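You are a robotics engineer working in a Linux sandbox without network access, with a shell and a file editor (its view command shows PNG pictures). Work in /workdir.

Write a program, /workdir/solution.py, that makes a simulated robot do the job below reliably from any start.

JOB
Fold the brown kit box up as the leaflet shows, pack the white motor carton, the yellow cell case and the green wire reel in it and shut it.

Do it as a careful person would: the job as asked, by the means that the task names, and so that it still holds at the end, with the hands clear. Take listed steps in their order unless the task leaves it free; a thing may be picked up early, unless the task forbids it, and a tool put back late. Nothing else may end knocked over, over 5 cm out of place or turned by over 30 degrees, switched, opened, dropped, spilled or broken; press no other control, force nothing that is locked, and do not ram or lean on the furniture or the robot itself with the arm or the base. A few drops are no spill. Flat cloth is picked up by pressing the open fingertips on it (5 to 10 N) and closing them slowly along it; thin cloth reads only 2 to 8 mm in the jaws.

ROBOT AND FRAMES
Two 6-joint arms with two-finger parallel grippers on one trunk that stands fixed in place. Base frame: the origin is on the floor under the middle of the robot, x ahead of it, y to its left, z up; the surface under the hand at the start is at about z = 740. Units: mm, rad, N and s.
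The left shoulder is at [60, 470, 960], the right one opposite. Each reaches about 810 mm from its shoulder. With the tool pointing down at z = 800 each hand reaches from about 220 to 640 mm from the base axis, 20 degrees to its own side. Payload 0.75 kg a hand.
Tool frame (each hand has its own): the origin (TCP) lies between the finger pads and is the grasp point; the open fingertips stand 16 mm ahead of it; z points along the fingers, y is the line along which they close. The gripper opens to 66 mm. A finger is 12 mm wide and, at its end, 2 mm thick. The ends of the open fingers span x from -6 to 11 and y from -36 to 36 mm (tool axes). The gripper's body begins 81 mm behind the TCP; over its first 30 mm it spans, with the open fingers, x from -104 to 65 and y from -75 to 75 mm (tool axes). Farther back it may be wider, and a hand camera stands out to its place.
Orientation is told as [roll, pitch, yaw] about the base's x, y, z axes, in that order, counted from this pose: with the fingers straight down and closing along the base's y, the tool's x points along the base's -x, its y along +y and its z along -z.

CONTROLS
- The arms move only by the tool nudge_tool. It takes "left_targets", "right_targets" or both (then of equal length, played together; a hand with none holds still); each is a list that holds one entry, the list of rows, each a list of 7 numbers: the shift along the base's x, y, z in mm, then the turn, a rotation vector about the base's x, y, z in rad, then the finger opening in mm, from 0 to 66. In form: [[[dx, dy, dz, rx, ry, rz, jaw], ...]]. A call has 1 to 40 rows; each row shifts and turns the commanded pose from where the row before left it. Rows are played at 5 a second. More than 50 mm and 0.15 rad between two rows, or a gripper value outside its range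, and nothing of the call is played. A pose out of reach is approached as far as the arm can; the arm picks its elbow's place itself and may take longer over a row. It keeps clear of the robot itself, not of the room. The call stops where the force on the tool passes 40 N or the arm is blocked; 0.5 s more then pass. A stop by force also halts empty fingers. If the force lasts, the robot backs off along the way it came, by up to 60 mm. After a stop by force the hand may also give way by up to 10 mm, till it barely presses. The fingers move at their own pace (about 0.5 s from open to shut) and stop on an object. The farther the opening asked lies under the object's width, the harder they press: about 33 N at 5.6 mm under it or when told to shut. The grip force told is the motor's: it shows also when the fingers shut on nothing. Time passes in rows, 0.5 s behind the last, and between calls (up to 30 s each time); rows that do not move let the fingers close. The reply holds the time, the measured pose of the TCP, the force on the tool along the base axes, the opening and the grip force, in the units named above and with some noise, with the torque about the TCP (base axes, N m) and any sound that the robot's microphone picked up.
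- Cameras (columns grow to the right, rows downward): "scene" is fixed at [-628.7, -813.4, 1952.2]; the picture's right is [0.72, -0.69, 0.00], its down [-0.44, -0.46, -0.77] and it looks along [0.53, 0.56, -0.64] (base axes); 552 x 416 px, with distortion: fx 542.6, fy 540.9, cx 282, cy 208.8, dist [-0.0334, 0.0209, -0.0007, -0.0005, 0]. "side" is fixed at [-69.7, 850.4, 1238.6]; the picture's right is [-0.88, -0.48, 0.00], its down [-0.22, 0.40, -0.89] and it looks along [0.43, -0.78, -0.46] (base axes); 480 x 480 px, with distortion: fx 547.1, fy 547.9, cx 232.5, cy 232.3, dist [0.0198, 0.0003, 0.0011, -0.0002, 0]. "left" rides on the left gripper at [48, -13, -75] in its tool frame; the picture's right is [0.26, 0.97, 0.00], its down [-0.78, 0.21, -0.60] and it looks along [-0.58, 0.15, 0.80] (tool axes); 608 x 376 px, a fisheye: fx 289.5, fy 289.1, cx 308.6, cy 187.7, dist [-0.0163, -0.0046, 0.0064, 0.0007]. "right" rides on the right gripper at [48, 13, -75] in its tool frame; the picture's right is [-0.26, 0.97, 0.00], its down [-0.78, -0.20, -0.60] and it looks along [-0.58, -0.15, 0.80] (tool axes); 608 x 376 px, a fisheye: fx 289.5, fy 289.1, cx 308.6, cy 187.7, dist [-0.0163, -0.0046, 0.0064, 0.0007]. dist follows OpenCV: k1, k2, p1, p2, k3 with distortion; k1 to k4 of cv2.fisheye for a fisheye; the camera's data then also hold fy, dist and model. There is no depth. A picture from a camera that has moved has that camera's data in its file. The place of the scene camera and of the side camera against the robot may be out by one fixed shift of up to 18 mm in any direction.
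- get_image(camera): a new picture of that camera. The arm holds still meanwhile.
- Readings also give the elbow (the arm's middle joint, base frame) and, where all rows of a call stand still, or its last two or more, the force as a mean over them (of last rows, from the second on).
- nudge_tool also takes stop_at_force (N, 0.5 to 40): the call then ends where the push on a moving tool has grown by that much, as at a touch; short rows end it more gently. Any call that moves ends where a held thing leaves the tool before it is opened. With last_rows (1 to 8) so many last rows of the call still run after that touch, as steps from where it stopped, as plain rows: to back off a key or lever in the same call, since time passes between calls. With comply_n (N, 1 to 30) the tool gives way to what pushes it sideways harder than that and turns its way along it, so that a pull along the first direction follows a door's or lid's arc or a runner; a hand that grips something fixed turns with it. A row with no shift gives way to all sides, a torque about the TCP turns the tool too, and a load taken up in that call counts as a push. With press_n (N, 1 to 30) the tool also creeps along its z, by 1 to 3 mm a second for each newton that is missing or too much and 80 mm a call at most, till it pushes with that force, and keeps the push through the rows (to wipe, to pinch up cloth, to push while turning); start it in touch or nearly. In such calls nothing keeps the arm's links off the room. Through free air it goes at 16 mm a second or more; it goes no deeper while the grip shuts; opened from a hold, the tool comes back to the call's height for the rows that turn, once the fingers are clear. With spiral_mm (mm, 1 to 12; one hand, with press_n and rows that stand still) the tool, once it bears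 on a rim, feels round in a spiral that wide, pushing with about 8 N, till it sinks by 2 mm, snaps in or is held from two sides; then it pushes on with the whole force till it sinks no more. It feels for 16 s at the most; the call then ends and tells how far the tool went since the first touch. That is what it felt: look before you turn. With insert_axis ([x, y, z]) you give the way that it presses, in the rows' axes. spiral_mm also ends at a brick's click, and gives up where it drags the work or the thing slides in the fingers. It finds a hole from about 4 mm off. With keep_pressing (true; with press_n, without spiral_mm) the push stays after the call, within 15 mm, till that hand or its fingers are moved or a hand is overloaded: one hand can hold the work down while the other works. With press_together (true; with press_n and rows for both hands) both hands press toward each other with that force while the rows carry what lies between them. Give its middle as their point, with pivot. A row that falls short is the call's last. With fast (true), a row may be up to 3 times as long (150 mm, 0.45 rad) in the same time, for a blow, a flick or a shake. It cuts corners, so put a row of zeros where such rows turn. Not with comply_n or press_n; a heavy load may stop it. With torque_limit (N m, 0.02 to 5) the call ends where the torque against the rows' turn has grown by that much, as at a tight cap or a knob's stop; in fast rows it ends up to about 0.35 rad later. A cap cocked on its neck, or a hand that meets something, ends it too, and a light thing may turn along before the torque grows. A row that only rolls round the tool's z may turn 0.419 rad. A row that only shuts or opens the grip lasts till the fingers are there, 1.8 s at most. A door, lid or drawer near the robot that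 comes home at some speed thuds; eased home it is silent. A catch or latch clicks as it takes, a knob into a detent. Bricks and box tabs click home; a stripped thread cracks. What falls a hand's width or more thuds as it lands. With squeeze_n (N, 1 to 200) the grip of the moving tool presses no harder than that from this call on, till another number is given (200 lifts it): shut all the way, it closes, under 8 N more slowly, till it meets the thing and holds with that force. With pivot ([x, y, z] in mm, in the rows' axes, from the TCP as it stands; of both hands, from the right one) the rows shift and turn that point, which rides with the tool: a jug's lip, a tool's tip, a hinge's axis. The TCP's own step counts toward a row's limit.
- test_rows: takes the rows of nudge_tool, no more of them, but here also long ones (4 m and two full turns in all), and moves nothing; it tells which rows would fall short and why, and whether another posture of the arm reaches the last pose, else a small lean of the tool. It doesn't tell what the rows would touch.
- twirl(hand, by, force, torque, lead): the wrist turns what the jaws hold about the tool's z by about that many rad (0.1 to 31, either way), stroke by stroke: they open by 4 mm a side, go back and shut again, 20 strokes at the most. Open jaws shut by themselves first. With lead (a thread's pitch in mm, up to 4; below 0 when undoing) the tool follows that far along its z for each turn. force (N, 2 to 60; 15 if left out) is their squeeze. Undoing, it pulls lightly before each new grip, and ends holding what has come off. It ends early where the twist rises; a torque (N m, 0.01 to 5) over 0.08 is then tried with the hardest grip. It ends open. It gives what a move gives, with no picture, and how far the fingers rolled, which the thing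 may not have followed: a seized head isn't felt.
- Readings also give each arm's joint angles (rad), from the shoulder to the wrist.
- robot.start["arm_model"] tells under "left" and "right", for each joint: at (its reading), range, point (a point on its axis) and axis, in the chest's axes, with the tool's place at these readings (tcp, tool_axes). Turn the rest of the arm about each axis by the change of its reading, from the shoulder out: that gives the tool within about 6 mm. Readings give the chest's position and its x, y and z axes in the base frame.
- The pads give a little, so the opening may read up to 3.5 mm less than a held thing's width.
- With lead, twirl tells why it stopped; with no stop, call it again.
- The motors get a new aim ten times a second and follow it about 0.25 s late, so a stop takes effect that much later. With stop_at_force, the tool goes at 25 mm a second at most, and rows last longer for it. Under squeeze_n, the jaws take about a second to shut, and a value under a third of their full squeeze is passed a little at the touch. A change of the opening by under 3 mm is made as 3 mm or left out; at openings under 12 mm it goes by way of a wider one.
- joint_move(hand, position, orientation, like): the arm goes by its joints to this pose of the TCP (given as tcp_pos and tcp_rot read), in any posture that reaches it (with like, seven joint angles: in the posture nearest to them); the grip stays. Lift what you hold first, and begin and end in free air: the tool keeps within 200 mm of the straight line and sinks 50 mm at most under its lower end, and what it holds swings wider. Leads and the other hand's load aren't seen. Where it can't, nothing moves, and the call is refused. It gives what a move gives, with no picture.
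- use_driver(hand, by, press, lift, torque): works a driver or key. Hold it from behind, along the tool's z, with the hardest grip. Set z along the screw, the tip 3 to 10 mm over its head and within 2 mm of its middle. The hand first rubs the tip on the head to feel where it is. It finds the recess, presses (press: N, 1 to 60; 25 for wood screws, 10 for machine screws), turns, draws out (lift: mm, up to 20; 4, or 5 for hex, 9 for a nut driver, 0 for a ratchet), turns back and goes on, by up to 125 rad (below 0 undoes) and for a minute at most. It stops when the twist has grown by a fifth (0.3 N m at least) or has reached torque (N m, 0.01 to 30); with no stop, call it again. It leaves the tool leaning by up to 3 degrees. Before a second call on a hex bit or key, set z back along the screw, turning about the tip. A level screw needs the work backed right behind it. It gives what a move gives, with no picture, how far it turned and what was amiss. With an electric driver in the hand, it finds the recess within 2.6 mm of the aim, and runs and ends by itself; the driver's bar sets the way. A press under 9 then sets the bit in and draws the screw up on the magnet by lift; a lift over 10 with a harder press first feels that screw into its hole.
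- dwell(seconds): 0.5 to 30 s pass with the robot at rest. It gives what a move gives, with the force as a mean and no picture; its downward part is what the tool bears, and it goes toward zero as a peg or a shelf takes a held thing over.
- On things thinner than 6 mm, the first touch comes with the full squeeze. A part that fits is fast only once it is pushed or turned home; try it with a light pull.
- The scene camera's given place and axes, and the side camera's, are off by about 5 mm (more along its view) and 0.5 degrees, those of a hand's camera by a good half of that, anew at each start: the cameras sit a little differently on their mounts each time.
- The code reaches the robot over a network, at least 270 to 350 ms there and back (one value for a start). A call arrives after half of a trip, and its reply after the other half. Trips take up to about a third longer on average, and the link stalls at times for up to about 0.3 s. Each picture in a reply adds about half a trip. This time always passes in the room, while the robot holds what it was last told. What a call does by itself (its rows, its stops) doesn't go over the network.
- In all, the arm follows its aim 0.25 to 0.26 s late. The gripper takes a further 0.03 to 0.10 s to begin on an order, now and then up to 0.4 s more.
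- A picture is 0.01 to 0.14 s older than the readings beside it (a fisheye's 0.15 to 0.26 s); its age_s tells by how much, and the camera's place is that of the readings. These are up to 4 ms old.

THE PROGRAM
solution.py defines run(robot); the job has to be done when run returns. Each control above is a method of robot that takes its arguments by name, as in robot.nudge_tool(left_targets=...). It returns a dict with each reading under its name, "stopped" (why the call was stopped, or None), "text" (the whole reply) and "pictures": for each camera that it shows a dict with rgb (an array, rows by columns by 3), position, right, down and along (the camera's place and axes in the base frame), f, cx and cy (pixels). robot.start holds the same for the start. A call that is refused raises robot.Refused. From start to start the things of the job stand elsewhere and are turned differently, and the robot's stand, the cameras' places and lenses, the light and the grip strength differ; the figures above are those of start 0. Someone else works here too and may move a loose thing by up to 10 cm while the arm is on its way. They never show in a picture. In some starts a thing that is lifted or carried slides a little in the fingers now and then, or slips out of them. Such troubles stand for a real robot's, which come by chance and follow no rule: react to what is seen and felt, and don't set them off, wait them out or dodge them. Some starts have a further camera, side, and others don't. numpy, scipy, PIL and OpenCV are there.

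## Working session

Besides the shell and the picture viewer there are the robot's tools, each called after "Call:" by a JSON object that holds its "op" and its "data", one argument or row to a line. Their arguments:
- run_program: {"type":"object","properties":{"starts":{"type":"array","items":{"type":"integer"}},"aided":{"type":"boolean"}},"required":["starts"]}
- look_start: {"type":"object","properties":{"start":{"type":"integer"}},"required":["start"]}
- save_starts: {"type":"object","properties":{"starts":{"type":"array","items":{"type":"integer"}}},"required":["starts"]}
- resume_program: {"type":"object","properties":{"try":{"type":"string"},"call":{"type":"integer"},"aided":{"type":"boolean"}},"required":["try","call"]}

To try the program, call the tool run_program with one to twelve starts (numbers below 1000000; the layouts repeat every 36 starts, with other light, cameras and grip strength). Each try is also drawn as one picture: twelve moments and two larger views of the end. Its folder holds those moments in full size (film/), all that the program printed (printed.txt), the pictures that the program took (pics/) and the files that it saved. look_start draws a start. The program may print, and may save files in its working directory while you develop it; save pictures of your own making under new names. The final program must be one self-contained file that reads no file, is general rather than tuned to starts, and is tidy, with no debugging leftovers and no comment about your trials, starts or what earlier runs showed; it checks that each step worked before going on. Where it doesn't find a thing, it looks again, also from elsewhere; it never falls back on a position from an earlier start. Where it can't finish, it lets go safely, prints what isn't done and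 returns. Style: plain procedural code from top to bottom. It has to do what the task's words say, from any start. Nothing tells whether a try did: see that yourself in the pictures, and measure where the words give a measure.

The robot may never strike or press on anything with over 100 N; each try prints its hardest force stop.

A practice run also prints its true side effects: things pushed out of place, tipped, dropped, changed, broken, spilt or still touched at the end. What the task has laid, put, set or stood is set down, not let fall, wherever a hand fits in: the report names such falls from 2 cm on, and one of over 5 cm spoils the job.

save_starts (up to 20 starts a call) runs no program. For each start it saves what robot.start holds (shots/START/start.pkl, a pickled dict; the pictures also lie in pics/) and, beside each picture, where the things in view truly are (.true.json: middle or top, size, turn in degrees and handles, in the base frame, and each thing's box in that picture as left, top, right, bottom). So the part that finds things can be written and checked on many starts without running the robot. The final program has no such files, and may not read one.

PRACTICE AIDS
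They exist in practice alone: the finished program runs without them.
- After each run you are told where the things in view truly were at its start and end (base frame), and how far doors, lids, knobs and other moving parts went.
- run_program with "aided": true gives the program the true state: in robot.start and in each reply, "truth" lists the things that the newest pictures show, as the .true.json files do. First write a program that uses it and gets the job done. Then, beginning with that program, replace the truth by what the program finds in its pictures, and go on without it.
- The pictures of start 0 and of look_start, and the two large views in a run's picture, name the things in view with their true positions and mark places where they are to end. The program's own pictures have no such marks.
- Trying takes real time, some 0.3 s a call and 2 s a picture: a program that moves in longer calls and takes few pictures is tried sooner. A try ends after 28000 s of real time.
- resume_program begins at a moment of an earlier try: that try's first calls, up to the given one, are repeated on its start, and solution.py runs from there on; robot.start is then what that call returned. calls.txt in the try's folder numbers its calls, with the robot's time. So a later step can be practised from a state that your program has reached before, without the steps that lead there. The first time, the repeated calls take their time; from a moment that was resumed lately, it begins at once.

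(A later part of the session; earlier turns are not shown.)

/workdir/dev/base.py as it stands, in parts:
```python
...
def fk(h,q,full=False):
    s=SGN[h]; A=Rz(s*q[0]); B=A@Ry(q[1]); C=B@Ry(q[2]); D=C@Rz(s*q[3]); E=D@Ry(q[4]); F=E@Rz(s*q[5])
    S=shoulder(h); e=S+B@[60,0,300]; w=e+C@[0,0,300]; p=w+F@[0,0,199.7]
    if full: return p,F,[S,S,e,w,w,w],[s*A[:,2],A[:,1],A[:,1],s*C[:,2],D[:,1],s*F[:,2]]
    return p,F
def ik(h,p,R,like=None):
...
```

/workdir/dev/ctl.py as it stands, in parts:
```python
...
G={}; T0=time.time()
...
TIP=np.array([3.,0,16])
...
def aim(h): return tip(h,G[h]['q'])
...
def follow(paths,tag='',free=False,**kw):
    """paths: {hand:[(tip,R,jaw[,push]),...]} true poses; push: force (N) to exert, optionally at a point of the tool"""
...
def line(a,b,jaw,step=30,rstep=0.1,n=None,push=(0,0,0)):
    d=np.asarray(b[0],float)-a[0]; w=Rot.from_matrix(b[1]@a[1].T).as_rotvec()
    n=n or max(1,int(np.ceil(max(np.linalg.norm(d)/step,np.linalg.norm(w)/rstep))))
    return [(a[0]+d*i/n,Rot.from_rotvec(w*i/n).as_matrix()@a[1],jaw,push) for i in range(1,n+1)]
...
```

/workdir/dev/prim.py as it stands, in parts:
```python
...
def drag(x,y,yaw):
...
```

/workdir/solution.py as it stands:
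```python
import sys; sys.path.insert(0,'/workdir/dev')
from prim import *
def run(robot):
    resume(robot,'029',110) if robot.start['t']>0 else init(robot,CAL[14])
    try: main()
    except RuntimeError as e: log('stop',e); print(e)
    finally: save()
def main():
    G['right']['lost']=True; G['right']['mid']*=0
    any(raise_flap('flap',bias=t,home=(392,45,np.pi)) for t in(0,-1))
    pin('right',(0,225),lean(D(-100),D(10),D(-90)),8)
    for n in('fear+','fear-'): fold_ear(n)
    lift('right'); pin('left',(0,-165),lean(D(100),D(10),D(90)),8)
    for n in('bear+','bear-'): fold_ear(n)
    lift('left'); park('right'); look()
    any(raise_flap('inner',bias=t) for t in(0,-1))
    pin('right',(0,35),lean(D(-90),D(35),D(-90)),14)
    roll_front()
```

```bash
cd /workdir/dev; cat prim.py; cat boxm.py
```

```text
from ctl import *
# name: hand, hinge point, outward azimuth, length, hand heading in the flap's frame
FLAPS={'side+':('left',(86.5,-55),0,49,90),'side-':('left',(-86.5,-55),180,49,-90),
       'wing+':('right',(82,255),0,39,-90),'wing-':('right',(-82,255),180,39,90),
       'flap':('right',(0,313.5),90,40,90),'inner':('left',(0,-147.4),-90,45.1,-90)}
def fake(g):
    if type(G['robot']).__name__=='Mock': G['robot'].fake=g
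def travel(h,p,R,jaw,z=840,tag='go'):
    if G[h].get('lost'): a=aim(h); follow({h:line(a,(a[0]+[0,0,30],a[1]),G[h]['jaw'],n=2)},'refind',True)
    a=aim(h); z=max(z,p[2]); v=[]; way=[a]
    if a[0][2]<z-5: way.append((np.r_[a[0][:2],z],a[1]))
    way+=[(np.r_[p[:2],z],R)]
    if p[2]<z-1: way.append((p,R))
    for i in range(1,len(way)): v+=line(way[i-1],way[i],jaw if i>1 or a[0][2]>=z-5 else G[h]['jaw'],step=35,rstep=.11)
    follow({h:v+v[-1:]},tag,True)
def drag(x,y,yaw):
    b=G['box']; P={'left':((0,-110),lean(D(100),D(10),D(90))),'right':((0,200),lean(D(-100),D(10),D(-90)))}
    at=lambda h,z,f=0:(W([*P[h][0],z]),WR(P[h][1]),0,(0,0,-f))
    for h in P: travel(h,*at(h,25)[:3])
    follow({h:[at(h,z) for z in(14,7)]+[at(h,3,f) for f in(3,7,7)] for h in P},'press'); v={h:[] for h in P}; a=np.array([b['x'],b['y'],b['yaw']]); d=np.array([x,y,yaw])-a; d[2]=(d[2]+np.pi)%(2*np.pi)-np.pi
    for k in np.r_[np.linspace(0,1,11)[1:],1]:
        b['x'],b['y'],b['yaw']=a+k*d
        for h in P: v[h].append(at(h,3,7))
    follow(v,'drag'); follow({h:[at(h,z) for z in(3,12,40,70)] for h in P},'up')
def park(h): travel(h,np.array([330,-SGN[h]*380,900.]),lean(SGN[h]*D(45),0),66)
def cs(a): return np.array([np.cos(D(a)),np.sin(D(a))])
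def raise_flap(name,hold=1,peek=False,bias=0,home=None):
    h,hinge,out,L,az=FLAPS[name]; B=Rz(D(out)); H=np.array([*hinge,1.5]); base=lean(D(az),D(8 if name=='side-' else 5))
    def row(x,z,g,phi,jaw,push=0):
        """inner fingertip at x,z; fingers g apart"""
        T=B@Ry(-D(phi+bias)); R=T@base
        return (W(H+B@[x,0,z]+T@[g/2,0,0]),WR(R),jaw,(0,0,-push),TIP-R.T@T@[g/2,0,0])
    def inner():
        p=B.T@(inbox(tip(h)[0])-H); c=B.T@WR(np.eye(3)).T@tip(h)[1][:,1]; return (p-np.sign(c[0])*c*gap(h)/2)[[0,2]]
    def slipped():
        follow({h:[(aim(h)[0]+[0,0,z],aim(h)[1],G[h]['jaw']) for z in(6,20,45)]},'slip'); look(name+' slipped'); return False
    g=L+11; travel(h,*row(-8,14,g,-5,min(66,g+6))[:3]); fake(g-2)
    follow({h:[row(-8,z,g,-5,min(66,g+6)) for z in(9,6,4)]+[row(x,3.2,g,-5,j,2) for x,j in((-8,g+6),(-10,g+3),(-12,g),(-14,g),(-14,g))]},'butt',squeeze_n=200)
    t=-np.degrees(3/g)-.3
    follow({h:[row(-14,1.5,g,t,j,p) for j,p in((g,5),(g,10),(g,14),(L-8,14),(L-8,14))]+[row(-14,1.5,g,p,L-8,14) for p in(-2,-.5,2,5)]},'pinch',squeeze_n=7)
    g=gap(h); x=inner()[0]-1
    if g<L-5: return slipped()
    follow({h:[row(x,1.5,g,p,L-10,14) for p in(8,12,16,20,24)]},'lift',squeeze_n=11); rest=0; roll=24; low=L-7
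    for k in range(3):
        if peek: snap('scene',f'{name} {k} g{gap(h)}')
        g=gap(h); x,z=inner()
        if g<low: return slipped()
        d=max(g-L*cs(rest+4)[0],0)/cs(roll)[0]; root=x+d; new=.6*(roll+rest+3+np.degrees(d/L*cs(roll)[1]))-7; back=max(0,new-rest); rest=new
        w=L*cs(rest)[0]; g0=min(66,w+14); x1=root+w+6-g0; fake(w+2 if k<2 else 3)
        v=[row(x,1.5,g,p,g+3,10) for p in np.linspace(roll,back,int(roll/9)+2)[1:]]+[row(x,3,g,back,g+3)]+[row(x-(g0-g)/2,5,g0,back,g0)]*2
        v+=[row(x1,z,g0,-1.5,g0) for z in(6,5,3)]+[row(x1,1.5,g0,-1.5,g0,p) for p in(5,10,14)]
        follow({h:v},'regrip',squeeze_n=200)
        jaw=w-12 if k==0 else 0
        follow({h:[row(x1,1.5,g0,-1.5,jaw,14)]*3},'squeeze',squeeze_n=(12,12,20)[k]); g=gap(h); x=inner()[0]; roll=(48,48,45)[k]; low=jaw+3 if k==0 else 1
        if peek: log('   sq',g,round(x,1),round(rest))
        if k==2 and name=='inner': G['box'].update(zip('xy',(W(B@[x+2,0,0]))[:2])); return True
        if k==2: g=3
        follow({h:[row(x,1.5,g,p,jaw,14 if k<2 else 6) for p in np.linspace(-1.5,roll,11)[1:]]},'lever',**(dict(squeeze_n=200) if k==2 else {}))
    if peek: snap('scene',f'{name} over g{gap(h)}')
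    wait(hold); x=inner()[0]
    follow({h:[row(x,1.5,3,p,0,2) for p in np.linspace(roll,-8,9)[1:]]},'back',squeeze_n=200)
    G['box'].update(zip('xy',(W(B@[x+1.5,0,0]))[:2]))
    if home is not None:
        b=G['box']; a=np.array([b['x'],b['y'],b['yaw']]); d=np.array(home)-a; d[2]=(d[2]+np.pi)%(2*np.pi)-np.pi; v=[]
        for t in np.r_[np.linspace(0,1,int(np.hypot(*d[:2])/10)+3)[1:],1]: b['x'],b['y'],b['yaw']=a+t*d; v.append(row(-1.5,4,3,-8,0))
        follow({h:v},'carry')
    follow({h:[row(-15+z*.17,z,30,-8,30) for z in(5,5,5,25,60)]},'off')
    look(name+' rest',**{name:75}); return True

def pin(h,at,R,force=10):
    fake(0); travel(h,W([*at,25]),WR(R),0); follow({h:[(W([*at,z]),WR(R),0,(0,0,-f)) for z,f in((14,0),(7,0),(3,0),(3,4),(3,8),(3,force),(3,force))]},'pin',squeeze_n=200)
def lift(h,dz=60,jaw=None):
    p,R=aim(h); follow({h:[(p+[0,0,z],R,G[h]['jaw'] if jaw is None else jaw) for z in(0,6,dz/3+4,dz*2/3+2,dz)]},'up')
def fold_ear(name,top=155,hold=2,r=42,z=30):
    sx=1 if name[-1]=='+' else -1; sy=-1 if name[0]=='f' else 1; h='left' if sy<0 else 'right'; H=np.array([86.5*sx,88*sy,0]); fake(3)
    if sy>0: r-=3
    def row(a,jaw,z=z,out=0,push=0):
        T=Rz(D(a)*sx*sy); return (W(H+T@[sx*out,sy*r,z]),WR(T@lean(D(90*sy*sx),0)),jaw,(0,0,-push))
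    t=G['box']['side'+name[-1]]; out=38/np.tan(t)
    travel(h,*row(0,40,70,out)[:3]); follow({h:[row(0,40,zz,out) for zz in(55,42,z,z)]+[row(0,j,z,out*k) for j,k in((20,.8),(0,.5),(0,.2),(0,0))]},'take',squeeze_n=200)
    follow({h:[row(a,0) for a in np.r_[np.linspace(0,top,20)[1:],top]]},'turn'); snap('scene',name); wait(hold)
    follow({h:[row(a,0) for a in np.linspace(top,88,9)[1:]]+[row(88,24)]*2+[row(88,24,zz) for zz in(45,65,90)]},'back'); look(name+' rest',**{name:85})
def roll_front():
    h='left'; base=lean(D(180),D(5)); fake(3)
    def at(u,z,phi,jaw,push=0,g=0):
        T=Rx(-D(phi)); return (W([0,-91.5+u,1.5+z]+T@[0,-g/2,0]),WR(T@base),jaw,(0,0,-push))
    d=lambda a:np.array([-np.cos(D(a)),np.sin(D(a))])
    hold=lambda b,a,jaw=0,push=0:at(*(49*d(b)+6.9*d(b+(a-b)*.3)+3*d(a)),a-90,jaw,push)
    follow({h:[hold(b,90+b/9,push=max(0,b-60)/10) for b in np.r_[np.linspace(0,92,17),92]]},'front up',squeeze_n=200); snap('scene','front up'); wait(5)
    follow({h:[hold(b,88+(b-45)/4) for b in np.linspace(92,48,8)[1:]]+[hold(48,88,30)]*2},'front back'); lift(h,70); look('front rest',front=47,inner=40); fake(0)
    a=at(-52,60,-20,45,g=45); travel(h,a[0],a[1],45,z=850)
    follow({h:[at(u,z,-20,45,g=45) for u,z in((-45,56),(-35,56),(-25,57),(-15,58),(-5,60),(5,61),(13,60),(20,58))]},'sweep'); snap('scene','sweep')
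    follow({h:[at(u,z,p,g,5,g=g) for u,z,p,g in((26,54,-20,42),(30,48,-20,39),(31,42,-18,39),(31,36,-15,36),(30,30,-12,36),(30,25,-8,33),(30,25,-8,33))]},'fork'); snap('scene','fork'); snap(h)
    follow({h:[at(u,z,p,j,3,g=g) for u,z,p,g,j in((26,21,-5,28,27),(21,18,-2,23,21),(16,16,0,18,15),(12,15,0,13,9),(8.4,15,0,10,0),(8.4,15,0,10,0),(8.4,15,0,10,0))]},'clamp'); snap('scene','clamp'); snap(h)
    follow({h:[at(3.5,z,0,30) for z in(15,15,15,35,60,90)]},'off'); look('rolled')
from base import *
from cam import proj_c, camRt
from scipy.ndimage import gaussian_filter1d, map_coordinates
# panel: parent, hinge point, hinge axis, outline (anticlockwise), kind of each outline edge (o free edge, h own hinge, - skip)
def _panels():
    P={'base':(None,None,None,[(86.5,-91.5),(86.5,91.5),(-86.5,91.5),(-86.5,-91.5)],'----'),
     'front':('base',(0,-91.5),(-1,0),[(87.5,-91.5),(-87.5,-91.5),(-87.5,-140.5),(87.5,-140.5)],'hc-c'),
     'top':('front',(0,-140.5),(-1,0),[(83,-140.5),(-83,-140.5),(-83,-147.4),(83,-147.4)],'----'),
     'inner':('top',(0,-147.4),(-1,0),[(83,-147.4),(-83,-147.4),(-83,-192.5),(-64,-192.5),(-61,-196),(-29,-196),(-26,-192.5),(26,-192.5),(29,-196),(61,-196),(64,-192.5),(83,-192.5)],'-oo-o-o-o-oo'),
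     'back':('base',(0,91.5),(1,0),[(-87.5,91.5),(87.5,91.5),(87.5,140.6),(-87.5,140.6)],'hc-c'),
     'lid':('back',(0,140.6),(1,0),[(-82,140.6),(82,140.6),(82,313.5),(-82,313.5)],'h---'),
     'flap':('lid',(0,313.5),(1,0),[(-76,313.5),(76,313.5),(66,353.7),(-66,353.7)],'hooo')}
    for s,n in((1,'+'),(-1,'-')):
        for name,par,pt,ax,poly,kind in(
          ('side','base',(86.5,0),(0,-1),[(86.5,88),(86.5,-88),(135.5,-88),(135.5,88)],'h-o-'),
          ('fear','side'+n,(0,-88),(-1,0),[(133.5,-88),(89.5,-88),(89.5,-147),(122,-147),(133.5,-126)],'hcooo'),
          ('bear','side'+n,(0,88),(1,0),[(89.5,88),(134.5,88),(134.5,125),(122,143.5),(89.5,143.5)],'hoooc'),
          ('wing','lid',(82,0),(0,-1),[(82,303),(82,147),(95,151),(110,168),(121,190),(121,292)],'h-oooo')):
            poly=[(s*x,y) for x,y in poly]
            if s<0: poly=[poly[1],poly[0]]+poly[:1:-1]; kind=kind[0]+kind[:0:-1]
            P[name+n]=(par,(s*pt[0],pt[1]),(ax[0],s*ax[1]),poly,kind)
    return P
PANELS=_panels(); HINGES=[n for n in PANELS if n!='base']
def rod(a,t):
    K=np.array([[0,-a[2],a[1]],[a[2],0,-a[0]],[-a[1],a[0],0]]); return np.eye(3)+np.sin(t)*K+(1-np.cos(t))*K@K
def placed(box):
    """box: dict x,y,yaw + hinge angles (rad). Returns for each panel R,t mapping flat (X,Y,Z above mid plane) to base frame"""
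    T={'base':(Rz(box['yaw']),np.array([box['x'],box['y'],741.5]))}
    for n,(par,pt,ax,_,_) in PANELS.items():
        if par:
            R,t=T[par]; H=rod((*ax,0),box.get(n,0.)); o=np.array([*pt,0.]); T[n]=(R@H,t+R@(o-H@o))
    return T
TN={'side+':'right side','side-':'left side','fear+':'right front ear','fear-':'left front ear','bear+':'right back ear','bear-':'left back ear','wing+':'right lid wing','wing-':'left lid wing','front':'front wall','top':'wall top','inner':'inner wall','back':'back wall','lid':'lid','flap':'lid flap'}
def box_from_truth(T,old=None):
    b=dict(old or {}); t=T.get('brown kit box')
    if t is None: return b
    b.update(x=t['centre'][0],y=t['centre'][1],yaw=D(t['yaw'])); A=[(0,0)]; Bp=[t['centre'][:2]]
    for n,v in TN.items():
        if 'brown kit box '+v in T: b[n]=D(T['brown kit box '+v]['now'])
    PV={'side+':(86.5,0),'side-':(-86.5,0),'front':(0,-91.5),'back':(0,91.5),'lid':(0,140.6),'flap':(0,313.5),'top':(0,-140.5),'inner':(0,-147.4),'fear+':(111.8,-88),'fear-':(-111.8,-88),'bear+':(111.8,88),'bear-':(-111.8,88),'wing+':(82,227.3),'wing-':(-82,227.3)}
    P=placed({**b,'x':0,'y':0,'yaw':0})
    for n,v in PV.items():
        k='brown kit box '+TN[n]
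        if k in T and all('brown kit box '+TN[m] in T for m in chain(n)): R,o=P[n]; A.append((R@[*v,0]+o)[:2]); Bp.append(T[k]['pivot'][:2])
    A=np.array(A,float); Bp=np.array(Bp,float)
    if len(A)>3:
        a=A-A.mean(0); c=Bp-Bp.mean(0); y=np.arctan2((a[:,0]*c[:,1]-a[:,1]*c[:,0]).sum(),(a*c).sum()); o=Bp.mean(0)-Rz(y)[:2,:2]@A.mean(0); b.update(x=o[0],y=o[1],yaw=y)
    return b
def chain(n):
    out=[]
    while n!='base': out.append(n); n=PANELS[n][0]
    return out
def draw(p,box,cam=None,k=1,col=(0,255,255)):
    R,t=cam or camRt(p); im=cv2.resize(p['rgb'][:,:,::-1],None,fx=k,fy=k,interpolation=cv2.INTER_CUBIC); T=placed(box)
    for n,(_,_,_,poly,_) in PANELS.items():
        a=np.array(poly+poly[:1],float); Q=np.concatenate([np.linspace(a[i],a[i+1],10) for i in range(len(poly))]); Q=(np.c_[Q,np.full(len(Q),1.5)]@T[n][0].T+T[n][1]-t)@R
        if (Q[:,2]>-20).all(): cv2.polylines(im,[(((proj_c(p,Q)+.5)*k-.5)*8).astype(np.int32)],False,col,1,cv2.LINE_AA,3)
    return im
```

```bash
cd /workdir/dev; cat mock.py; cat coll.py; cat sheet.py; cat cam.py; cat flatfit.py; cat lg.py
```

```text
import sys,runpy,os,json,glob,copy
sys.path.insert(0,'/workdir/dev')
from base import *
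import cam,coll
class Mock:
    class Refused(Exception): pass
    def __init__(s,st,T):
        s.start=dict(st); s.start['truth']=s.T=T; s.P={h:pose(st,h) for h in SGN}; s.q={h:qof(st,h) for h in SGN}; s.n=0; s.t=0; s.j={h:66 for h in SGN}
    def rep(s):
        r={k:v for k,v in s.start.items() if k!='pictures'}; r['text']=''; r['t']=round(s.t,1); r['pictures']={}
        for h in SGN: r[h+'_tcp_pos']=list(s.P[h][0]); r[h+'_tcp_rot']=list(R2rpy(s.P[h][1])); r[h+'_joint angles']=list(np.insert(s.q[h],2,0)); r[h+'_finger_gap']=s.j[h]
        return r
    def nudge_tool(s,**kw):
        s.n+=1; H=[h for h in SGN if kw.get(h+'_targets')]; n=len(kw[H[0]+'_targets'][0]); assert 1<=n<=40; s.t+=n*.2; bad=set(); worst=(99,)
        for i in range(n):
            for h in H:
                r=kw[h+'_targets'][0][i]
                assert np.linalg.norm(r[:3])<=50 and np.linalg.norm(r[3:6])<=.15 and 0<=r[6]<=66,(s.n,r)
                p,R=s.P[h]; s.P[h]=(p+r[:3],Rot.from_rotvec(r[3:6]).as_matrix()@R); q=ik(h,*s.P[h],like=s.q[h]); s.j[h]=max(r[6],getattr(s,'fake',0))
                if q is None: bad.add(h+' reach'); continue
                if (q<QLO+.02).any() or (q>QHI-.02).any(): bad.add(h+' limit%s'%np.where((q<QLO+.02)|(q>QHI-.02))[0])
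                if np.abs(q-s.q[h]).max()>.4: bad.add(h+' fast')
                if abs(q[4])<.2: bad.add(h+' singular')
                s.q[h]=q
            C={h:coll.parts(h,*s.P[h],s.j[h]) for h in SGN}; g=coll.handgap(C['left'],C['right']); worst=min(worst,g)
            for h in H:
                for k,v in C[h].items():
                    if k[0]!='f' and v[:,2].min()<748: bad.add(f'{h} {k} low')
        if worst[0]<20: bad.add('hands %.0f %s %s'%worst)
        if bad: print('call',s.n,bad,*[s.q[h].round(1) for h in H])
        return s.rep()
    def dwell(s,seconds): s.n+=1; return s.rep()
    def get_image(s,camera): s.n+=1; return dict(pictures={camera:s.start['pictures'][camera]},truth=s.T,text='')
if __name__=='__main__':
    n=int(sys.argv[1]); os.makedirs('/tmp/mock',exist_ok=True); os.chdir('/tmp/mock'); open('log.txt','w')
    st=cam.start(n); T=list(cam.truth(n).values())
    if len(sys.argv)>2:
        rec=pickle.load(open(glob.glob(f'/workdir/runs/{sys.argv[2]}*/rec.pkl')[0],'rb')); x=[x for x in rec if x['n']==int(sys.argv[3])][-1]; st={**st,**x['r']}
        for h in SGN: st[h+'_tcp_pos']=x['st'][h]['cmd'][0]; st[h+'_tcp_rot']=R2rpy(x['st'][h]['cmd'][1])
    m=Mock(st,T); runpy.run_path('/workdir/solution.py')['run'](m); print('ok',m.n,'calls',m.t)
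from boxm import *
def _box(lo,hi,ds=12):
    g=[np.linspace(a,b,max(2,int((b-a)/ds)+2)) for a,b in zip(lo,hi)]; P=np.stack(np.meshgrid(*g,indexing='ij'),-1).reshape(-1,3)
    return P[((P==lo)|(P==hi)).any(1)]
def _finger():
    out=[]
    for z in list(np.arange(16,-20,-3.))+list(np.arange(-20,-80,-6.)):
        x0=np.interp(-z,[-16,55,62,80],[-2,-31,-24,-24]); x1=np.interp(-z,[-16,25,45,58,64,80],[8,19,26,26,18,18]); y0=np.interp(-z,[-16,5,70],[0,0,6]); y1=np.interp(-z,[-16,30,45,80],[2,23,27,28])
        for x in np.linspace(x0,x1,4): out+=[(x,y0,z),(x,y1,z)]
        out+=[(x0,(y0+y1)/2,z),(x1,(y0+y1)/2,z)]
    return np.array(out)
FING=_finger()
BODY={'rail':_box([-42,-77,-108],[-5,77,-74]),'body':_box([-42,-22,-140],[26,22,-81]),'d405':np.r_[_box([-106,-24,-140],[-62,24,-88]),_box([-120,-24,-140],[-100,24,-110])],'wrist':_box([-35,-35,-225],[35,35,-140],20)}
def parts(h,p,R,jaw):
    """p: TCP"""
    d=dict(BODY); d['eye']=_box([24,13*SGN[h]-12,-97],[64,13*SGN[h]+12,-73]); d['f+']=FING+[0,jaw/2,0]; d['f-']=FING*[1,-1,1]-[0,jaw/2,0]
    return {k:v@R.T+p for k,v in d.items()}
from scipy.spatial import cKDTree
def handgap(a,b):
    A=np.concatenate(list(a.values())); na=np.concatenate([[k]*len(v) for k,v in a.items()]); B=np.concatenate(list(b.values())); nb=np.concatenate([[k]*len(v) for k,v in b.items()])
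    d,j=cKDTree(B).query(A); i=d.argmin(); return d[i],na[i],nb[j[i]]
import sys,pickle,glob,cv2,numpy as np
d=sorted(glob.glob('/workdir/runs/*'))[-1] if sys.argv[1]=='-' else glob.glob(f'/workdir/runs/{sys.argv[1]}*')[0]
R=[x for x in pickle.load(open(d+'/rec.pkl','rb')) if x['kind']=='pic']
sel=[int(a) for a in sys.argv[2:]]; R=[x for x in R if not sel or x['n'] in sel]; ims=[]
sys.path.insert(0,'/workdir/dev'); import cam
for x in R:
    im=x['pic']['rgb'][:,:,::-1]
    if x['cam'] in SGN if False else x['cam'] in('left','right'): im=cv2.resize(im[::-1,::-1][76:,64:544],(480,300))
    else:
        b=x['truth'].get('brown kit box',{}).get('centre',[400,0,740]); p=x['pic']; u,v=cam.proj(p,np.array(b)+[0,0,25]); w=p['f']/np.linalg.norm(np.array(b)-p['position'])*270
        k=240/w; im=cv2.warpAffine(im,np.array([[k,0,240-k*u],[0,k,150-k*v]]),(480,300),flags=cv2.INTER_CUBIC)
    im=im.copy(); cv2.putText(im,f"{x['n']} {x['tag']}",(4,14),0,.5,(0,255,255),1); ims.append(im)
c=3 if len(ims)>4 else 2
ims+=[0*ims[0]]*(-len(ims)%c); cv2.imwrite('/workdir/m.png',np.vstack([np.hstack(ims[i:i+c]) for i in range(0,len(ims),c)]))
import numpy as np, cv2, json, pickle, glob
def loadpic(path):
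    p=json.load(open(path.replace('.png','.json'))); p['rgb']=cv2.imread(path)[:,:,::-1].copy(); return p
def camRt(p):
    R=np.array([p['right'],p['down'],p['along']],float).T
    u,_,vt=np.linalg.svd(R); return u@vt,np.array(p['position'],float)
def proj_c(p,Q):
    Q=np.asarray(Q,float); d=p['dist']
    if p['model']=='fisheye':
        r=np.hypot(Q[...,0],Q[...,1])+1e-9; th=np.arctan2(r,Q[...,2]); t2=th*th
        s=th*(1+t2*(d[0]+t2*(d[1]+t2*(d[2]+t2*d[3]))))/r
        x,y=Q[...,0]*s,Q[...,1]*s
    else:
        z=np.maximum(Q[...,2],1e-3); a,b=Q[...,0]/z,Q[...,1]/z; r2=np.minimum(a*a+b*b,2.0)
        k=1+r2*(d[0]+r2*(d[1]+r2*d[4]))
        x=a*k+2*d[2]*a*b+d[3]*(r2+2*a*a); y=b*k+d[2]*(r2+2*b*b)+2*d[3]*a*b
    return np.stack([p['f']*x+p['cx'],p['fy']*y+p['cy']],-1)
def proj(p,P):
    R,t=camRt(p); return proj_c(p,(np.asarray(P,float)-t)@R)
def topdown(p,x0,x1,y0,y1,res=1.0,z=741):
    # picture: up = +x, left = +y
    X,Y=np.meshgrid(np.arange(x1,x0,-res),np.arange(y1,y0,-res),indexing='ij')
    uv=proj(p,np.stack([X,Y,np.full_like(X,z,dtype=float)],-1)).astype(np.float32)
    return cv2.remap(p['rgb'],uv[...,0],uv[...,1],cv2.INTER_LINEAR)
def truth(s):
    T={}
    for f in glob.glob(f'/workdir/shots/{s}/pics/*.true.json'):
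        for t in json.load(open(f))['things']: T[t['name']]=t
    return T
def start(s): return pickle.load(open(f'/workdir/shots/{s}/start.pkl','rb'))
from boxm import *
def flat_marks(ds=9):
    segs=[]
    for n,(_,_,_,poly,kind) in PANELS.items():
        for i,k in enumerate(kind):
            if k in'oh': segs.append((poly[i],poly[(i+1)%len(poly)],k))
    segs+=[((-80,-144),(80,-144),'h')]
    for s in(1,-1): segs+=[((s*88.5,-92),(s*88.5,-140),'c'),((s*88.5,92),(s*88.5,140),'c'),((s*26,-84.6),(s*64,-84.6),'c')]
    P=[];T=[];K=[]
    for a,b,k in segs:
        a=np.array(a,float);b=np.array(b,float);L=np.linalg.norm(b-a);n=max(1,int(L/ds))
        for i in range(n): P.append(a+(b-a)*(i+.5)/n); T.append((b-a)/L); K.append(k)
    return np.array(P),np.array(T),np.array(K)
MP,MT,MK=flat_marks(); MN=MT[:,::-1]*[1,-1]
def channels(p):
    f=np.log(p['rgb'].astype(np.float32)+4); lum=f.mean(2); hue=cv2.GaussianBlur(f[...,0]+f[...,2]-2*f[...,1],(0,0),1.)
    r=cv2.GaussianBlur(p['rgb'].astype(np.float32),(0,0),1.); warm=((r[...,0]-r[...,2])>0.13*r[...,0]+6)&(r[...,0]>np.percentile(r[...,0],85)*.33)
    ok=cv2.morphologyEx(warm.astype(np.uint8),cv2.MORPH_CLOSE,np.ones((9,9),np.uint8)); ok=cv2.erode(ok,np.ones((5,5),np.uint8))
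    return lum,hue,ok
def responses(p,ch,R,t,W,ds=.5):
    """R,t: camera in the blank's frame (z=0 the table)"""
    lum,hue,okm=ch; s=np.arange(-W-10,W+10.1,ds); a=np.linspace(-4.5,4.5,7)
    z=np.where((MK=='o')&(((t[:2]-MP)*MN).sum(1)>0),0.5,3.)
    Q=MP[:,None,None]+s[None,:,None,None]*MN[:,None,None]+a[None,None,:,None]*MT[:,None,None]
    uv=proj_c(p,(np.concatenate([Q,np.broadcast_to(z[:,None,None,None],Q.shape[:-1]+(1,))],-1)-t)@R); co=[uv[...,1],uv[...,0]]
    L=map_coordinates(lum,co,order=1,mode='nearest').mean(2); H=map_coordinates(hue,co,order=1,mode='nearest').mean(2); ok=map_coordinates(okm,co,order=0).min(2)
    m=len(s)//2; px=np.linalg.norm(uv[:,m+2,3]-uv[:,m-2,3],axis=1)/(4*ds)
    g=lambda v,sg,o:gaussian_filter1d(v,sg/ds,axis=1,order=o,mode='nearest')*(sg/ds)**o*2.5
    r=np.where((MK=='o')[:,None],np.minimum(np.abs(g(L,1.2,1)),.2)/.12*.5+np.clip(-g(H,2.,1)/.06,-1,1)*.7+np.clip(g(L,2,1)/.15,-.5,.5)*.4,np.where((MK=='h')[:,None],np.clip(g(L,2.,2)/.06,-1,1.3),np.clip(g(L,1.3,2)/.15,-1,1.5)))
    ok=cv2.erode(ok,np.ones((1,int(8/ds)+1),np.uint8))>0
    keep=np.abs(s)<=W
    return s[keep],np.where(ok,r,0)[:,keep],ok[:,keep],px,z
def fit_flat(p,R,t,prior=(.05,10.),sched=((26,(14,10,7,5)),(12,(5,3.5,2.5)),(6,(2.5,2,1.5))),show=False):
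    ch=channels(p); R0_,t0=R,t
    for W,sigs in sched:
        s,r,ok,px,z=responses(p,ch,R,t,W); use=(ok.mean(1)>.5)&(px>.25); P=np.c_[MP,z][use]; N=np.c_[MN,0*z][use]; r=r[use]; px=px[use]; Ra,ta=R,t
        if use.sum()<10: return None
        rays=(P[:,None]+s[None,:,None]*N[:,None]-ta)@Ra
        for sg in sigs:
            for it in range(3):
                d=rays@R.T; H=t+d*((P[:,2:3]-t[2])/d[...,2])[...,None]; e=((H-P[:,None])*N[:,None]).sum(2)
                sd=np.maximum(sg,.8/px)[:,None]; w=np.exp(4*np.minimum(r,1.1)+1.5*r-.5*(e/sd)**2)*(r>.15); tot=w.sum(1); conf=tot/(tot+6*sd[:,0]/.5)
                w=w/(tot[:,None]+1e-9); em=(w*e).sum(1); var=(w*e*e).sum(1)-em**2; dm=(w[...,None]*d).sum(1)+1e-9; v=dm*((P[:,2]-t[2])/dm[:,2])[:,None]
                n2=N-np.outer((N*dm).sum(1)/dm[:,2],[0,0,1]); J=np.c_[np.cross(v,n2),n2]
                wt=conf/(.15*var+.3**2+(.4/px)**2+(.25*sg)**2)
                Pi=np.diag([prior[0]**-2]*3+[prior[1]**-2]*3); x0=np.r_[Rot.from_matrix(R@R0_.T).as_rotvec(),t-t0]
                A=J.T@(wt[:,None]*J)+Pi; x=-np.linalg.solve(A,J.T@(wt*em)+Pi@x0)
                R=Rot.from_rotvec(x[:3]).as_matrix()@R; t=t+x[3:]
    return dict(R=R,t=t,A=A-Pi,n=int(use.sum()),good=float(conf.sum()),em=em,use=use,conf=conf,px=px)
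def cam_in_box(p,box):
    R,t=camRt(p); B=Rz(box['yaw']); return B.T@R,B.T@(t-[box['x'],box['y'],740])
def fit_multi(p,box):
    R,t=cam_in_box(p,box); best=None
    for d in([0,0,0],[9,0,0],[-9,0,0],[0,9,0],[0,-9,0]):
        f=fit_flat(p,R,t+d)
        if f and(best is None or f['good']>best['good']): best=f
    return best
import sys,glob,re
d=sorted(glob.glob('/workdir/runs/*'))[-1]; pat=sys.argv[1] if len(sys.argv)>1 else '.'
for l in open(d+'/log.txt'):
    if re.search(pat,l): print(re.sub(r'\.0\b','',l.rstrip()).replace(' scene','')[:230])
```

View /workdir/start0/pics/000_scene.png

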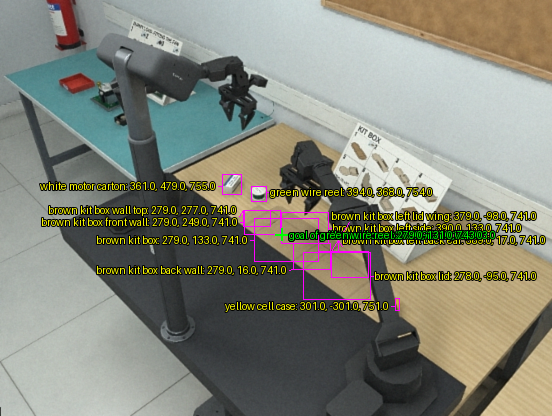

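```bash
cd /workdir/dev; python - <<'E'
s=open('prim.py').read()
old=s[s.index("def travel("):s.index("def drag(")]
new='''def swing(h,a,b,jaw):
    """free move whose turn follows the joints, so that the wrist never wraps round"""
    qa=ik(h,a[0]-a[1]@TIP,a[1],like=G[h]['q']); qb=ik(h,b[0]-b[1]@TIP,b[1],like=np.r_[0,0,0,0,1,0.] if abs(qa[4])>.3 else None)
    if qb is None: raise RuntimeError(f'{h} cannot reach {b[0]}')
    qb=ik(h,b[0]-b[1]@TIP,b[1]); turn=sum(Rot.from_matrix(fk(h,qa+(qb-qa)*k/8)[1]@fk(h,qa+(qb-qa)*(k+1)/8)[1].T).magnitude() for k in range(8))
    n=int(max(np.linalg.norm(b[0]-a[0])/35,turn/.11))+1
    return [(a[0]+(b[0]-a[0])*k/n,fk(h,qa+(qb-qa)*k/n)[1],jaw) for k in range(1,n+1)]
def travel(h,p,R,jaw,z=840,tag='go'):
    if G[h].get('lost'): a=aim(h); follow({h:line(a,(a[0]+[0,0,30],a[1]),G[h]['jaw'],n=2)},'refind',True)
    a=aim(h); z=max(z,p[2]); v=[]
    if a[0][2]<z-5: b=(np.r_[a[0][:2],z],a[1]); v+=line(a,b,G[h]['jaw'],step=35); a=b
    b=(np.r_[p[:2],z],R); v+=swing(h,a,b,jaw)
    if p[2]<z-1: v+=line(b,(p,R),jaw,step=35)
    follow({h:v+v[-1:]},tag,True)
'''
s=s.replace(old,new); open('prim.py','w').write(s)
E
cd /workdir; python dev/mock.py 14 029 110; tail -3 /tmp/mock/log.txt | cut -c1-150
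```

```text
call 8 {'right rail low'} [ 0.8  0.9  1.5 -0.5  1.4  1. ]
call 11 {'right rail low'} [ 0.8  0.9  1.5 -0.5  1.3  1. ]
call 14 {'right rail low'} [ 0.8  0.9  1.6 -0.5  1.3  1.1]
turn: right joint limit [ 0.86  1.22  0.42 -0.    1.5   1.7 ] at [452.75 -13.71 770.  ]
ok 48 calls 92.6
158 take r [-88.3 123.4 44.9] d[-1.8 -3.6 14.9] r[-1.2 0.3 -0.5] F[1 -1 -4] g3  ['']
stop turn: right joint limit [ 0.86  1.22  0.42 -0.    1.5   1.7 ] at [452.75 -13.71 770.  ]
wall 1
```

```bash
cd /workdir; sed -i 's/home=(392,45,np.pi)/home=(392,28,np.pi)/' solution.py; python dev/mock.py 14 029 110; tail -1 /tmp/mock/log.txt | cut -c1-150
```

```text
call 8 {'right rail low'} [ 0.8  0.9  1.5 -0.5  1.4  1. ]
call 11 {'right rail low'} [ 0.8  0.9  1.5 -0.5  1.3  1. ]
call 14 {'right rail low'} [ 0.8  0.9  1.6 -0.5  1.3  1.1]
call 70 {'right rail low'} [ 0.9  0.9  1.4  0.7  0.5 -2.9]
ok 87 calls 147.99999999999994
wall 2
```

Call:
{"op": "resume_program", "data": {
  "try": "029_start14",
  "call": 110,
  "aided": true
}}

```text
start 14: the program ran to its end; ended at 458 s after 48 calls; force stops 0; side effects: kit box inner is still touched; kit box left back ear is still touched; picture: runs/030_start14/film.png
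truly, at the start (base frame, mm): brown kit box middle [398.0, -18.0, 741.0], turned 173.0 degrees; white motor carton middle [512.0, 276.0, 755.0], turned -154.0 degrees; brown kit box inside top [398.0, -20.0, 743.0], turned 173.0 degrees; yellow cell case middle [334.0, -409.0, 751.0], turned -22.0 degrees; green wire reel middle [361.0, 366.0, 754.0], turned 20.0 degrees; brown kit box back wall middle [385.0, -133.0, 741.0], turned to -0.0 degrees (shut 90.0, open 0.0); brown kit box right back ear middle [274.0, -120.0, 741.0], turned to 0.0 degrees (shut 90.0, open 0.0); brown kit box right front ear middle [301.0, 111.0, 741.0], turned to -0.0 degrees (shut 90.0, open 0.0); brown kit box inner wall middle [418.0, 153.0, 741.0], turned to 0.0 degrees (shut 90.0, open 0.0); brown kit box wall top middle [415.0, 125.0, 741.0], turned to -0.0 degrees (shut 90.0, open 0.0); brown kit box front wall middle [411.0, 98.0, 741.0], turned to -0.0 degrees (shut 90.0, open 0.0); brown kit box lid middle [372.0, -244.0, 741.0], turned to 0.0 degrees (shut 90.0, open 0.0); brown kit box right lid wing middle [271.0, -235.0, 741.0], turned to 0.0 degrees (shut 90.0, open 0.0); brown kit box right side middle [288.0, -5.0, 741.0], turned to 0.0 degrees (shut 90.0, open 0.0); brown kit box left back ear middle [495.0, -146.0, 741.0], turned to 0.0 degrees (shut 90.0, open 0.0); brown kit box left lid wing middle [472.0, -259.0, 741.0], turned to 0.0 degrees (shut 90.0, open 0.0)
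truly, at the end (base frame, mm): brown kit box middle [410.0, 40.0, 742.0], turned 179.0 degrees; white motor carton middle [536.0, 283.0, 755.0], turned -155.0 degrees; brown kit box inside top [410.0, 39.0, 743.0], turned 179.0 degrees; yellow cell case middle [334.0, -409.0, 751.0], turned -22.0 degrees; green wire reel middle [361.0, 366.0, 754.0], turned 20.0 degrees; brown kit box inner wall middle [412.0, 212.0, 741.0], turned to 0.6 degrees (shut 90.0, open 0.0); brown kit box left back ear middle [495.0, -77.0, 766.0], turned to 1.4 degrees (shut 90.0, open 0.0); brown kit box wall top middle [412.0, 184.0, 741.0], turned to 0.1 degrees (shut 90.0, open 0.0); brown kit box front wall middle [411.0, 157.0, 742.0], turned to -0.8 degrees (shut 90.0, open 0.0); brown kit box back wall middle [408.0, -76.0, 741.0], turned to 0.2 degrees (shut 90.0, open 0.0); brown kit box right front ear middle [345.0, 130.0, 775.0], turned to 88.4 degrees (shut 90.0, open 0.0); brown kit box left front ear middle [469.0, 128.0, 767.0], turned to 89.0 degrees (shut 90.0, open 0.0); brown kit box left lid wing middle [495.0, -191.0, 760.0], turned to 70.9 degrees (shut 90.0, open 0.0); brown kit box left side middle [497.0, 39.0, 766.0], turned to 89.0 degrees (shut 90.0, open 0.0); brown kit box lid middle [407.0, -187.0, 742.0], turned to -0.0 degrees (shut 90.0, open 0.0); brown kit box right back ear middle [341.0, -48.0, 773.0], turned to 88.3 degrees (shut 90.0, open 0.0)
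truly, parts that move: brown kit box back wall turns from 90 (shut) to 0 (open) degrees: -0 at the start, -1.7 to 0.2 on the way, 0.2 at the end; brown kit box right back ear turns from 90 (shut) to 0 (open) degrees: 0 at the start, 0 to 154.4 on the way, 88.3 at the end; brown kit box right front ear turns from 90 (shut) to 0 (open) degrees: -0 at the start, -0.6 to 154.7 on the way, 88.4 at the end; brown kit box inner wall turns from 90 (shut) to 0 (open) degrees: 0 at the start, 0 to 0.6 on the way, 0.6 at the end; brown kit box wall top turns from 90 (shut) to 0 (open) degrees: -0 at the start, -0.4 to 0.2 on the way, 0.1 at the end; brown kit box front wall turns from 90 (shut) to 0 (open) degrees: -0 at the start, -0.8 to 1.3 on the way, -0.8 at the end; brown kit box lid turns from 90 (shut) to 0 (open) degrees: 0 at the start, -1.7 to 0.7 on the way, -0 at the end; brown kit box right lid wing turns from 90 (shut) to 0 (open) degrees: 0 at the start, 0 to 128.6 on the way, 71.7 at the end
turn: right joint limit [ 0.83  1.24  0.38 -0.    1.52  1.56] at [464.58 -23.25 770.  ]
```

```bash
cd /workdir; python dev/lg.py 'PIC|slip|pinch|lift|turn|take|stop|carry' | cut -c1-170; python dev/sheet.py -
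```

```text
114 pinch r [1.3 329 4] d[1.3 4.1 -1.2] r[0.7 -0.7 -0.2] F[10 11 22] g50.5
115 lift r [1.5 327 11.7] d[1.5 1.1 -1.6] r[0.3 -0.2 -0.8] F[5 7 18] g46
127 carry r [-8.7 305.6 19.8] d[-8.7 -7.9 14.5] r[-1.7 2.4 -0] F[-6 -7 7] g2.3
129 PIC flap rest [407, 41, 742] 179 0 wing+=71.7 wing-=71 flap=63.2
133 take l [86.2 -129.3 30.9] d[-0.3 0.7 0.9] r[0.1 -0.1 -0.6] F[7 -7 4] g2.3
134 turn l [68.3 -47.6 31.1] d[-0.4 2.3 1.1] r[-0.2 0.1 0] F[-2 5 -4] g2.3
135 PIC fear+ [407, 41, 742] 179 0 side+=90 fear+=154.6 wing+=71.7 wing-=70.9 flap=63.2
138 PIC fear+ rest [408, 41, 741] 179 0 side+=71.4 fear+=88.5 wing+=71.7 wing-=70.9 flap=63.2
140 take l [-88.2 -130 33.5] d[-1.7 0 3.5] r[-0.2 0.4 -0.3] F[-10 6 -2] g2.3
141 turn l [-69.9 -51.5 33.1] d[-1.1 -1.6 3.1] r[0.3 -0.4 0] F[13 -11 1] g2.3
142 PIC fear- [408, 41, 742] 179 0 side-=88.4 fear+=88.4 fear-=155.5 wing+=71.7 wing-=70.9 flap=63.2
145 PIC fear- rest [409, 41, 741] 179 0 side-=70.9 fear+=88.4 fear-=89 wing+=71.7 wing-=70.9 flap=63.2
151 take r [87.4 127.8 30.2] d[0.9 0.8 0.2] r[0.2 0.1 0.6] F[6 8 2] g2.3
152 turn r [69.2 53.2 31.3] d[-0.8 0.5 1.3] r[0.1 -0.3 -0.4] F[0 -1 -0] g2.3
153 PIC bear+ [409, 41, 743] 179 0 side+=90.2 side-=70.9 fear+=88.4 fear-=89 bear+=154.2 wing+=71.7
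156 PIC bear+ rest [409, 40, 742] 179 0 side+=71.6 fear+=88.4 fear-=89 bear+=88.3 wing+=71.7
158 take r [-87.8 130 29.9] d[-1.3 3 -0.1] r[0.4 -0.1 -0.4] F[-16 -13 0] g2.3
stop turn: right joint limit [ 0.83  1.24  0.38 -0.    1.52  1.56] at [464.58 -23.25 770.  ]
```

View /workdir/m.png

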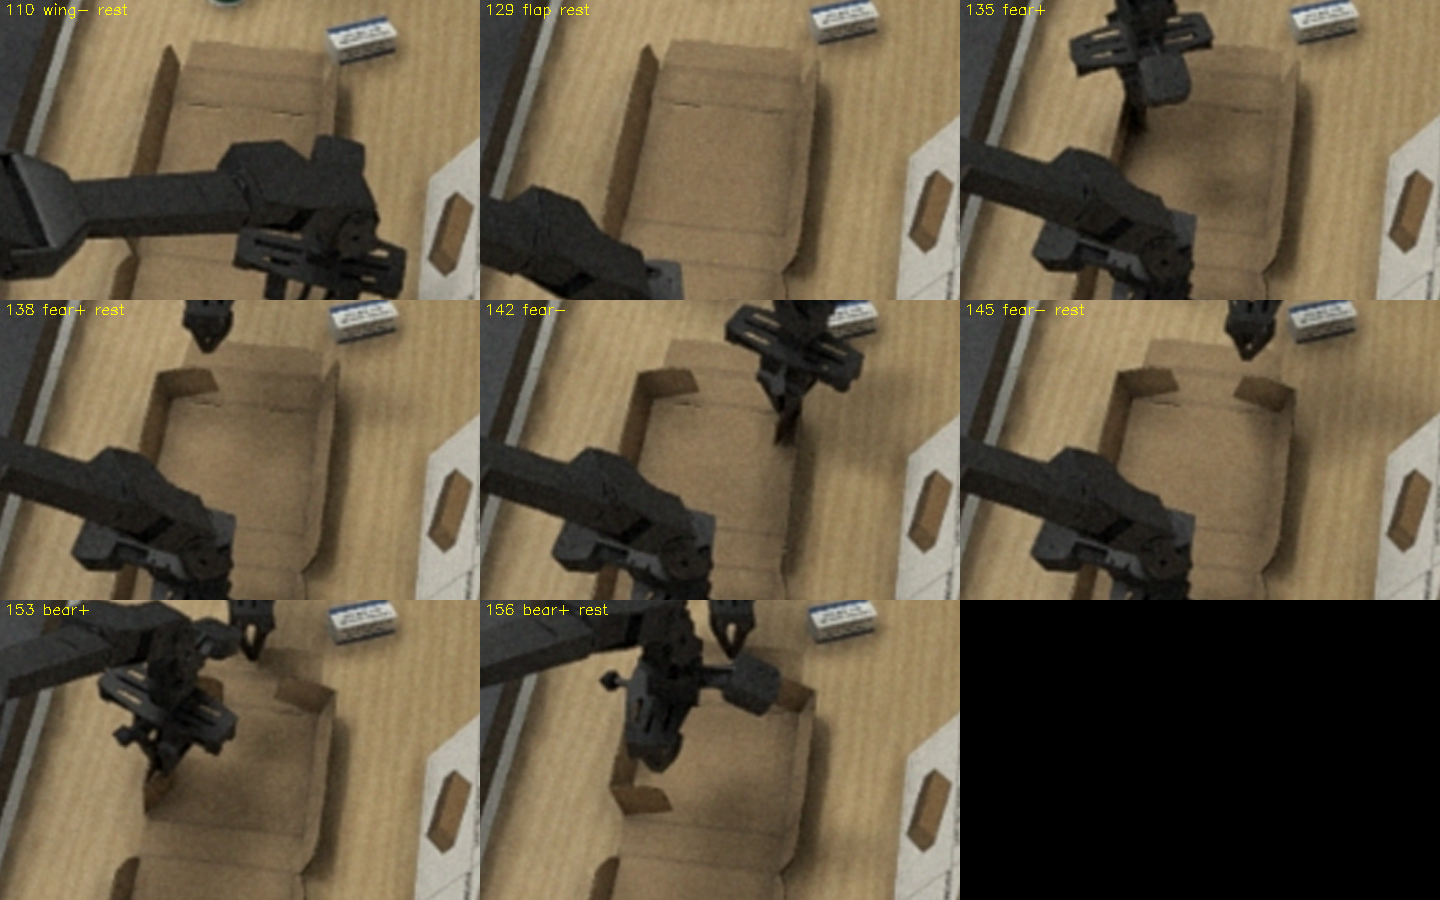

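```bash
cd /workdir; python dev/lg.py '^1[12][0-9] ' | cut -c1-150; tail -32 runs/030_start14/calls.txt | head -3 | cut -c1-200
```

```text
111 refind r [-92.2 250.1 102.3] d[-6.3 -2.6 13.1] r[-0.9 1.2 -0.5] F[0 0 -5] g30
112 go r [3.5 330.8 10.1] d[3.5 -0.1 -3.2] r[-0.1 -0.1 0.5] F[-0 -0 4] g57
113 butt r [2 330.2 1.5] d[2 5.3 -1] r[0.6 -0.6 -0.5] F[10 10 10] g52.4
114 pinch r [1.3 329 4] d[1.3 4.1 -1.2] r[0.7 -0.7 -0.2] F[10 11 22] g50.5
115 lift r [1.5 327 11.7] d[1.5 1.1 -1.6] r[0.3 -0.2 -0.8] F[5 7 18] g46
116 regrip r [2.7 333.2 0.7] d[2.7 1.9 -1.6] r[0.3 -0.3 0.5] F[6 3 23] g52.4
117 squeeze r [2.7 330.5 0.6] d[2.7 -0.8 -1.7] r[0.1 -0.3 -0] F[4 -2 24] g44.5
118 lever r [4.6 325.1 16.4] d[4.6 1.9 -3.1] r[-0.1 -0.3 -1.6] F[8 11 16] g36.9
119 regrip r [-0.3 332.2 0.7] d[-0.3 3.3 -1.6] r[0.4 -0.3 0.2] F[-2 -1 23] g47.9
120 squeeze r [0.2 329.4 0.8] d[0.2 0.5 -1.6] r[-0.1 -0.1 -0.1] F[-3 -4 21] g37.2
121 lever r [2.1 321.8 16.3] d[2.1 -1.4 -0.5] r[-0.6 0.1 -0.8] F[4 5 20] g32.7
122 regrip r [1.6 326.4 0.7] d[1.6 1.7 -1.7] r[0.3 -0.2 0.1] F[0 1 25] g42.9
123 squeeze r [1.6 326.6 1] d[1.6 2 -1.4] r[0.2 -0.1 -0.4] F[-1 -2 24] g33.8
124 lever r [-2.2 300.4 18.9] d[-2.2 -10.4 14.8] r[-1.7 1.3 0.4] F[7 4 24] g21.7
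126 back r [-9.4 291.6 20.2] d[-9.4 -2.3 17.5] r[-0.9 2.1 0.8] F[-3 -0 13] g2.3
127 carry r [-8.7 305.6 19.8] d[-8.7 -7.9 14.5] r[-1.7 2.4 -0] F[-6 -7 7] g2.3
128 off r [0.2 323.1 61.2] d[0.2 -0.5 1.8] r[-0.2 0.5 -0.2] F[1 -1 -5] g30
129 PIC flap rest [407, 41, 742] 179 0 wing+=71.7 wing-=71 flap=63.2
127 362.4 s nudge_tool
128 364.2 s nudge_tool
129 364.5 s get_image
```

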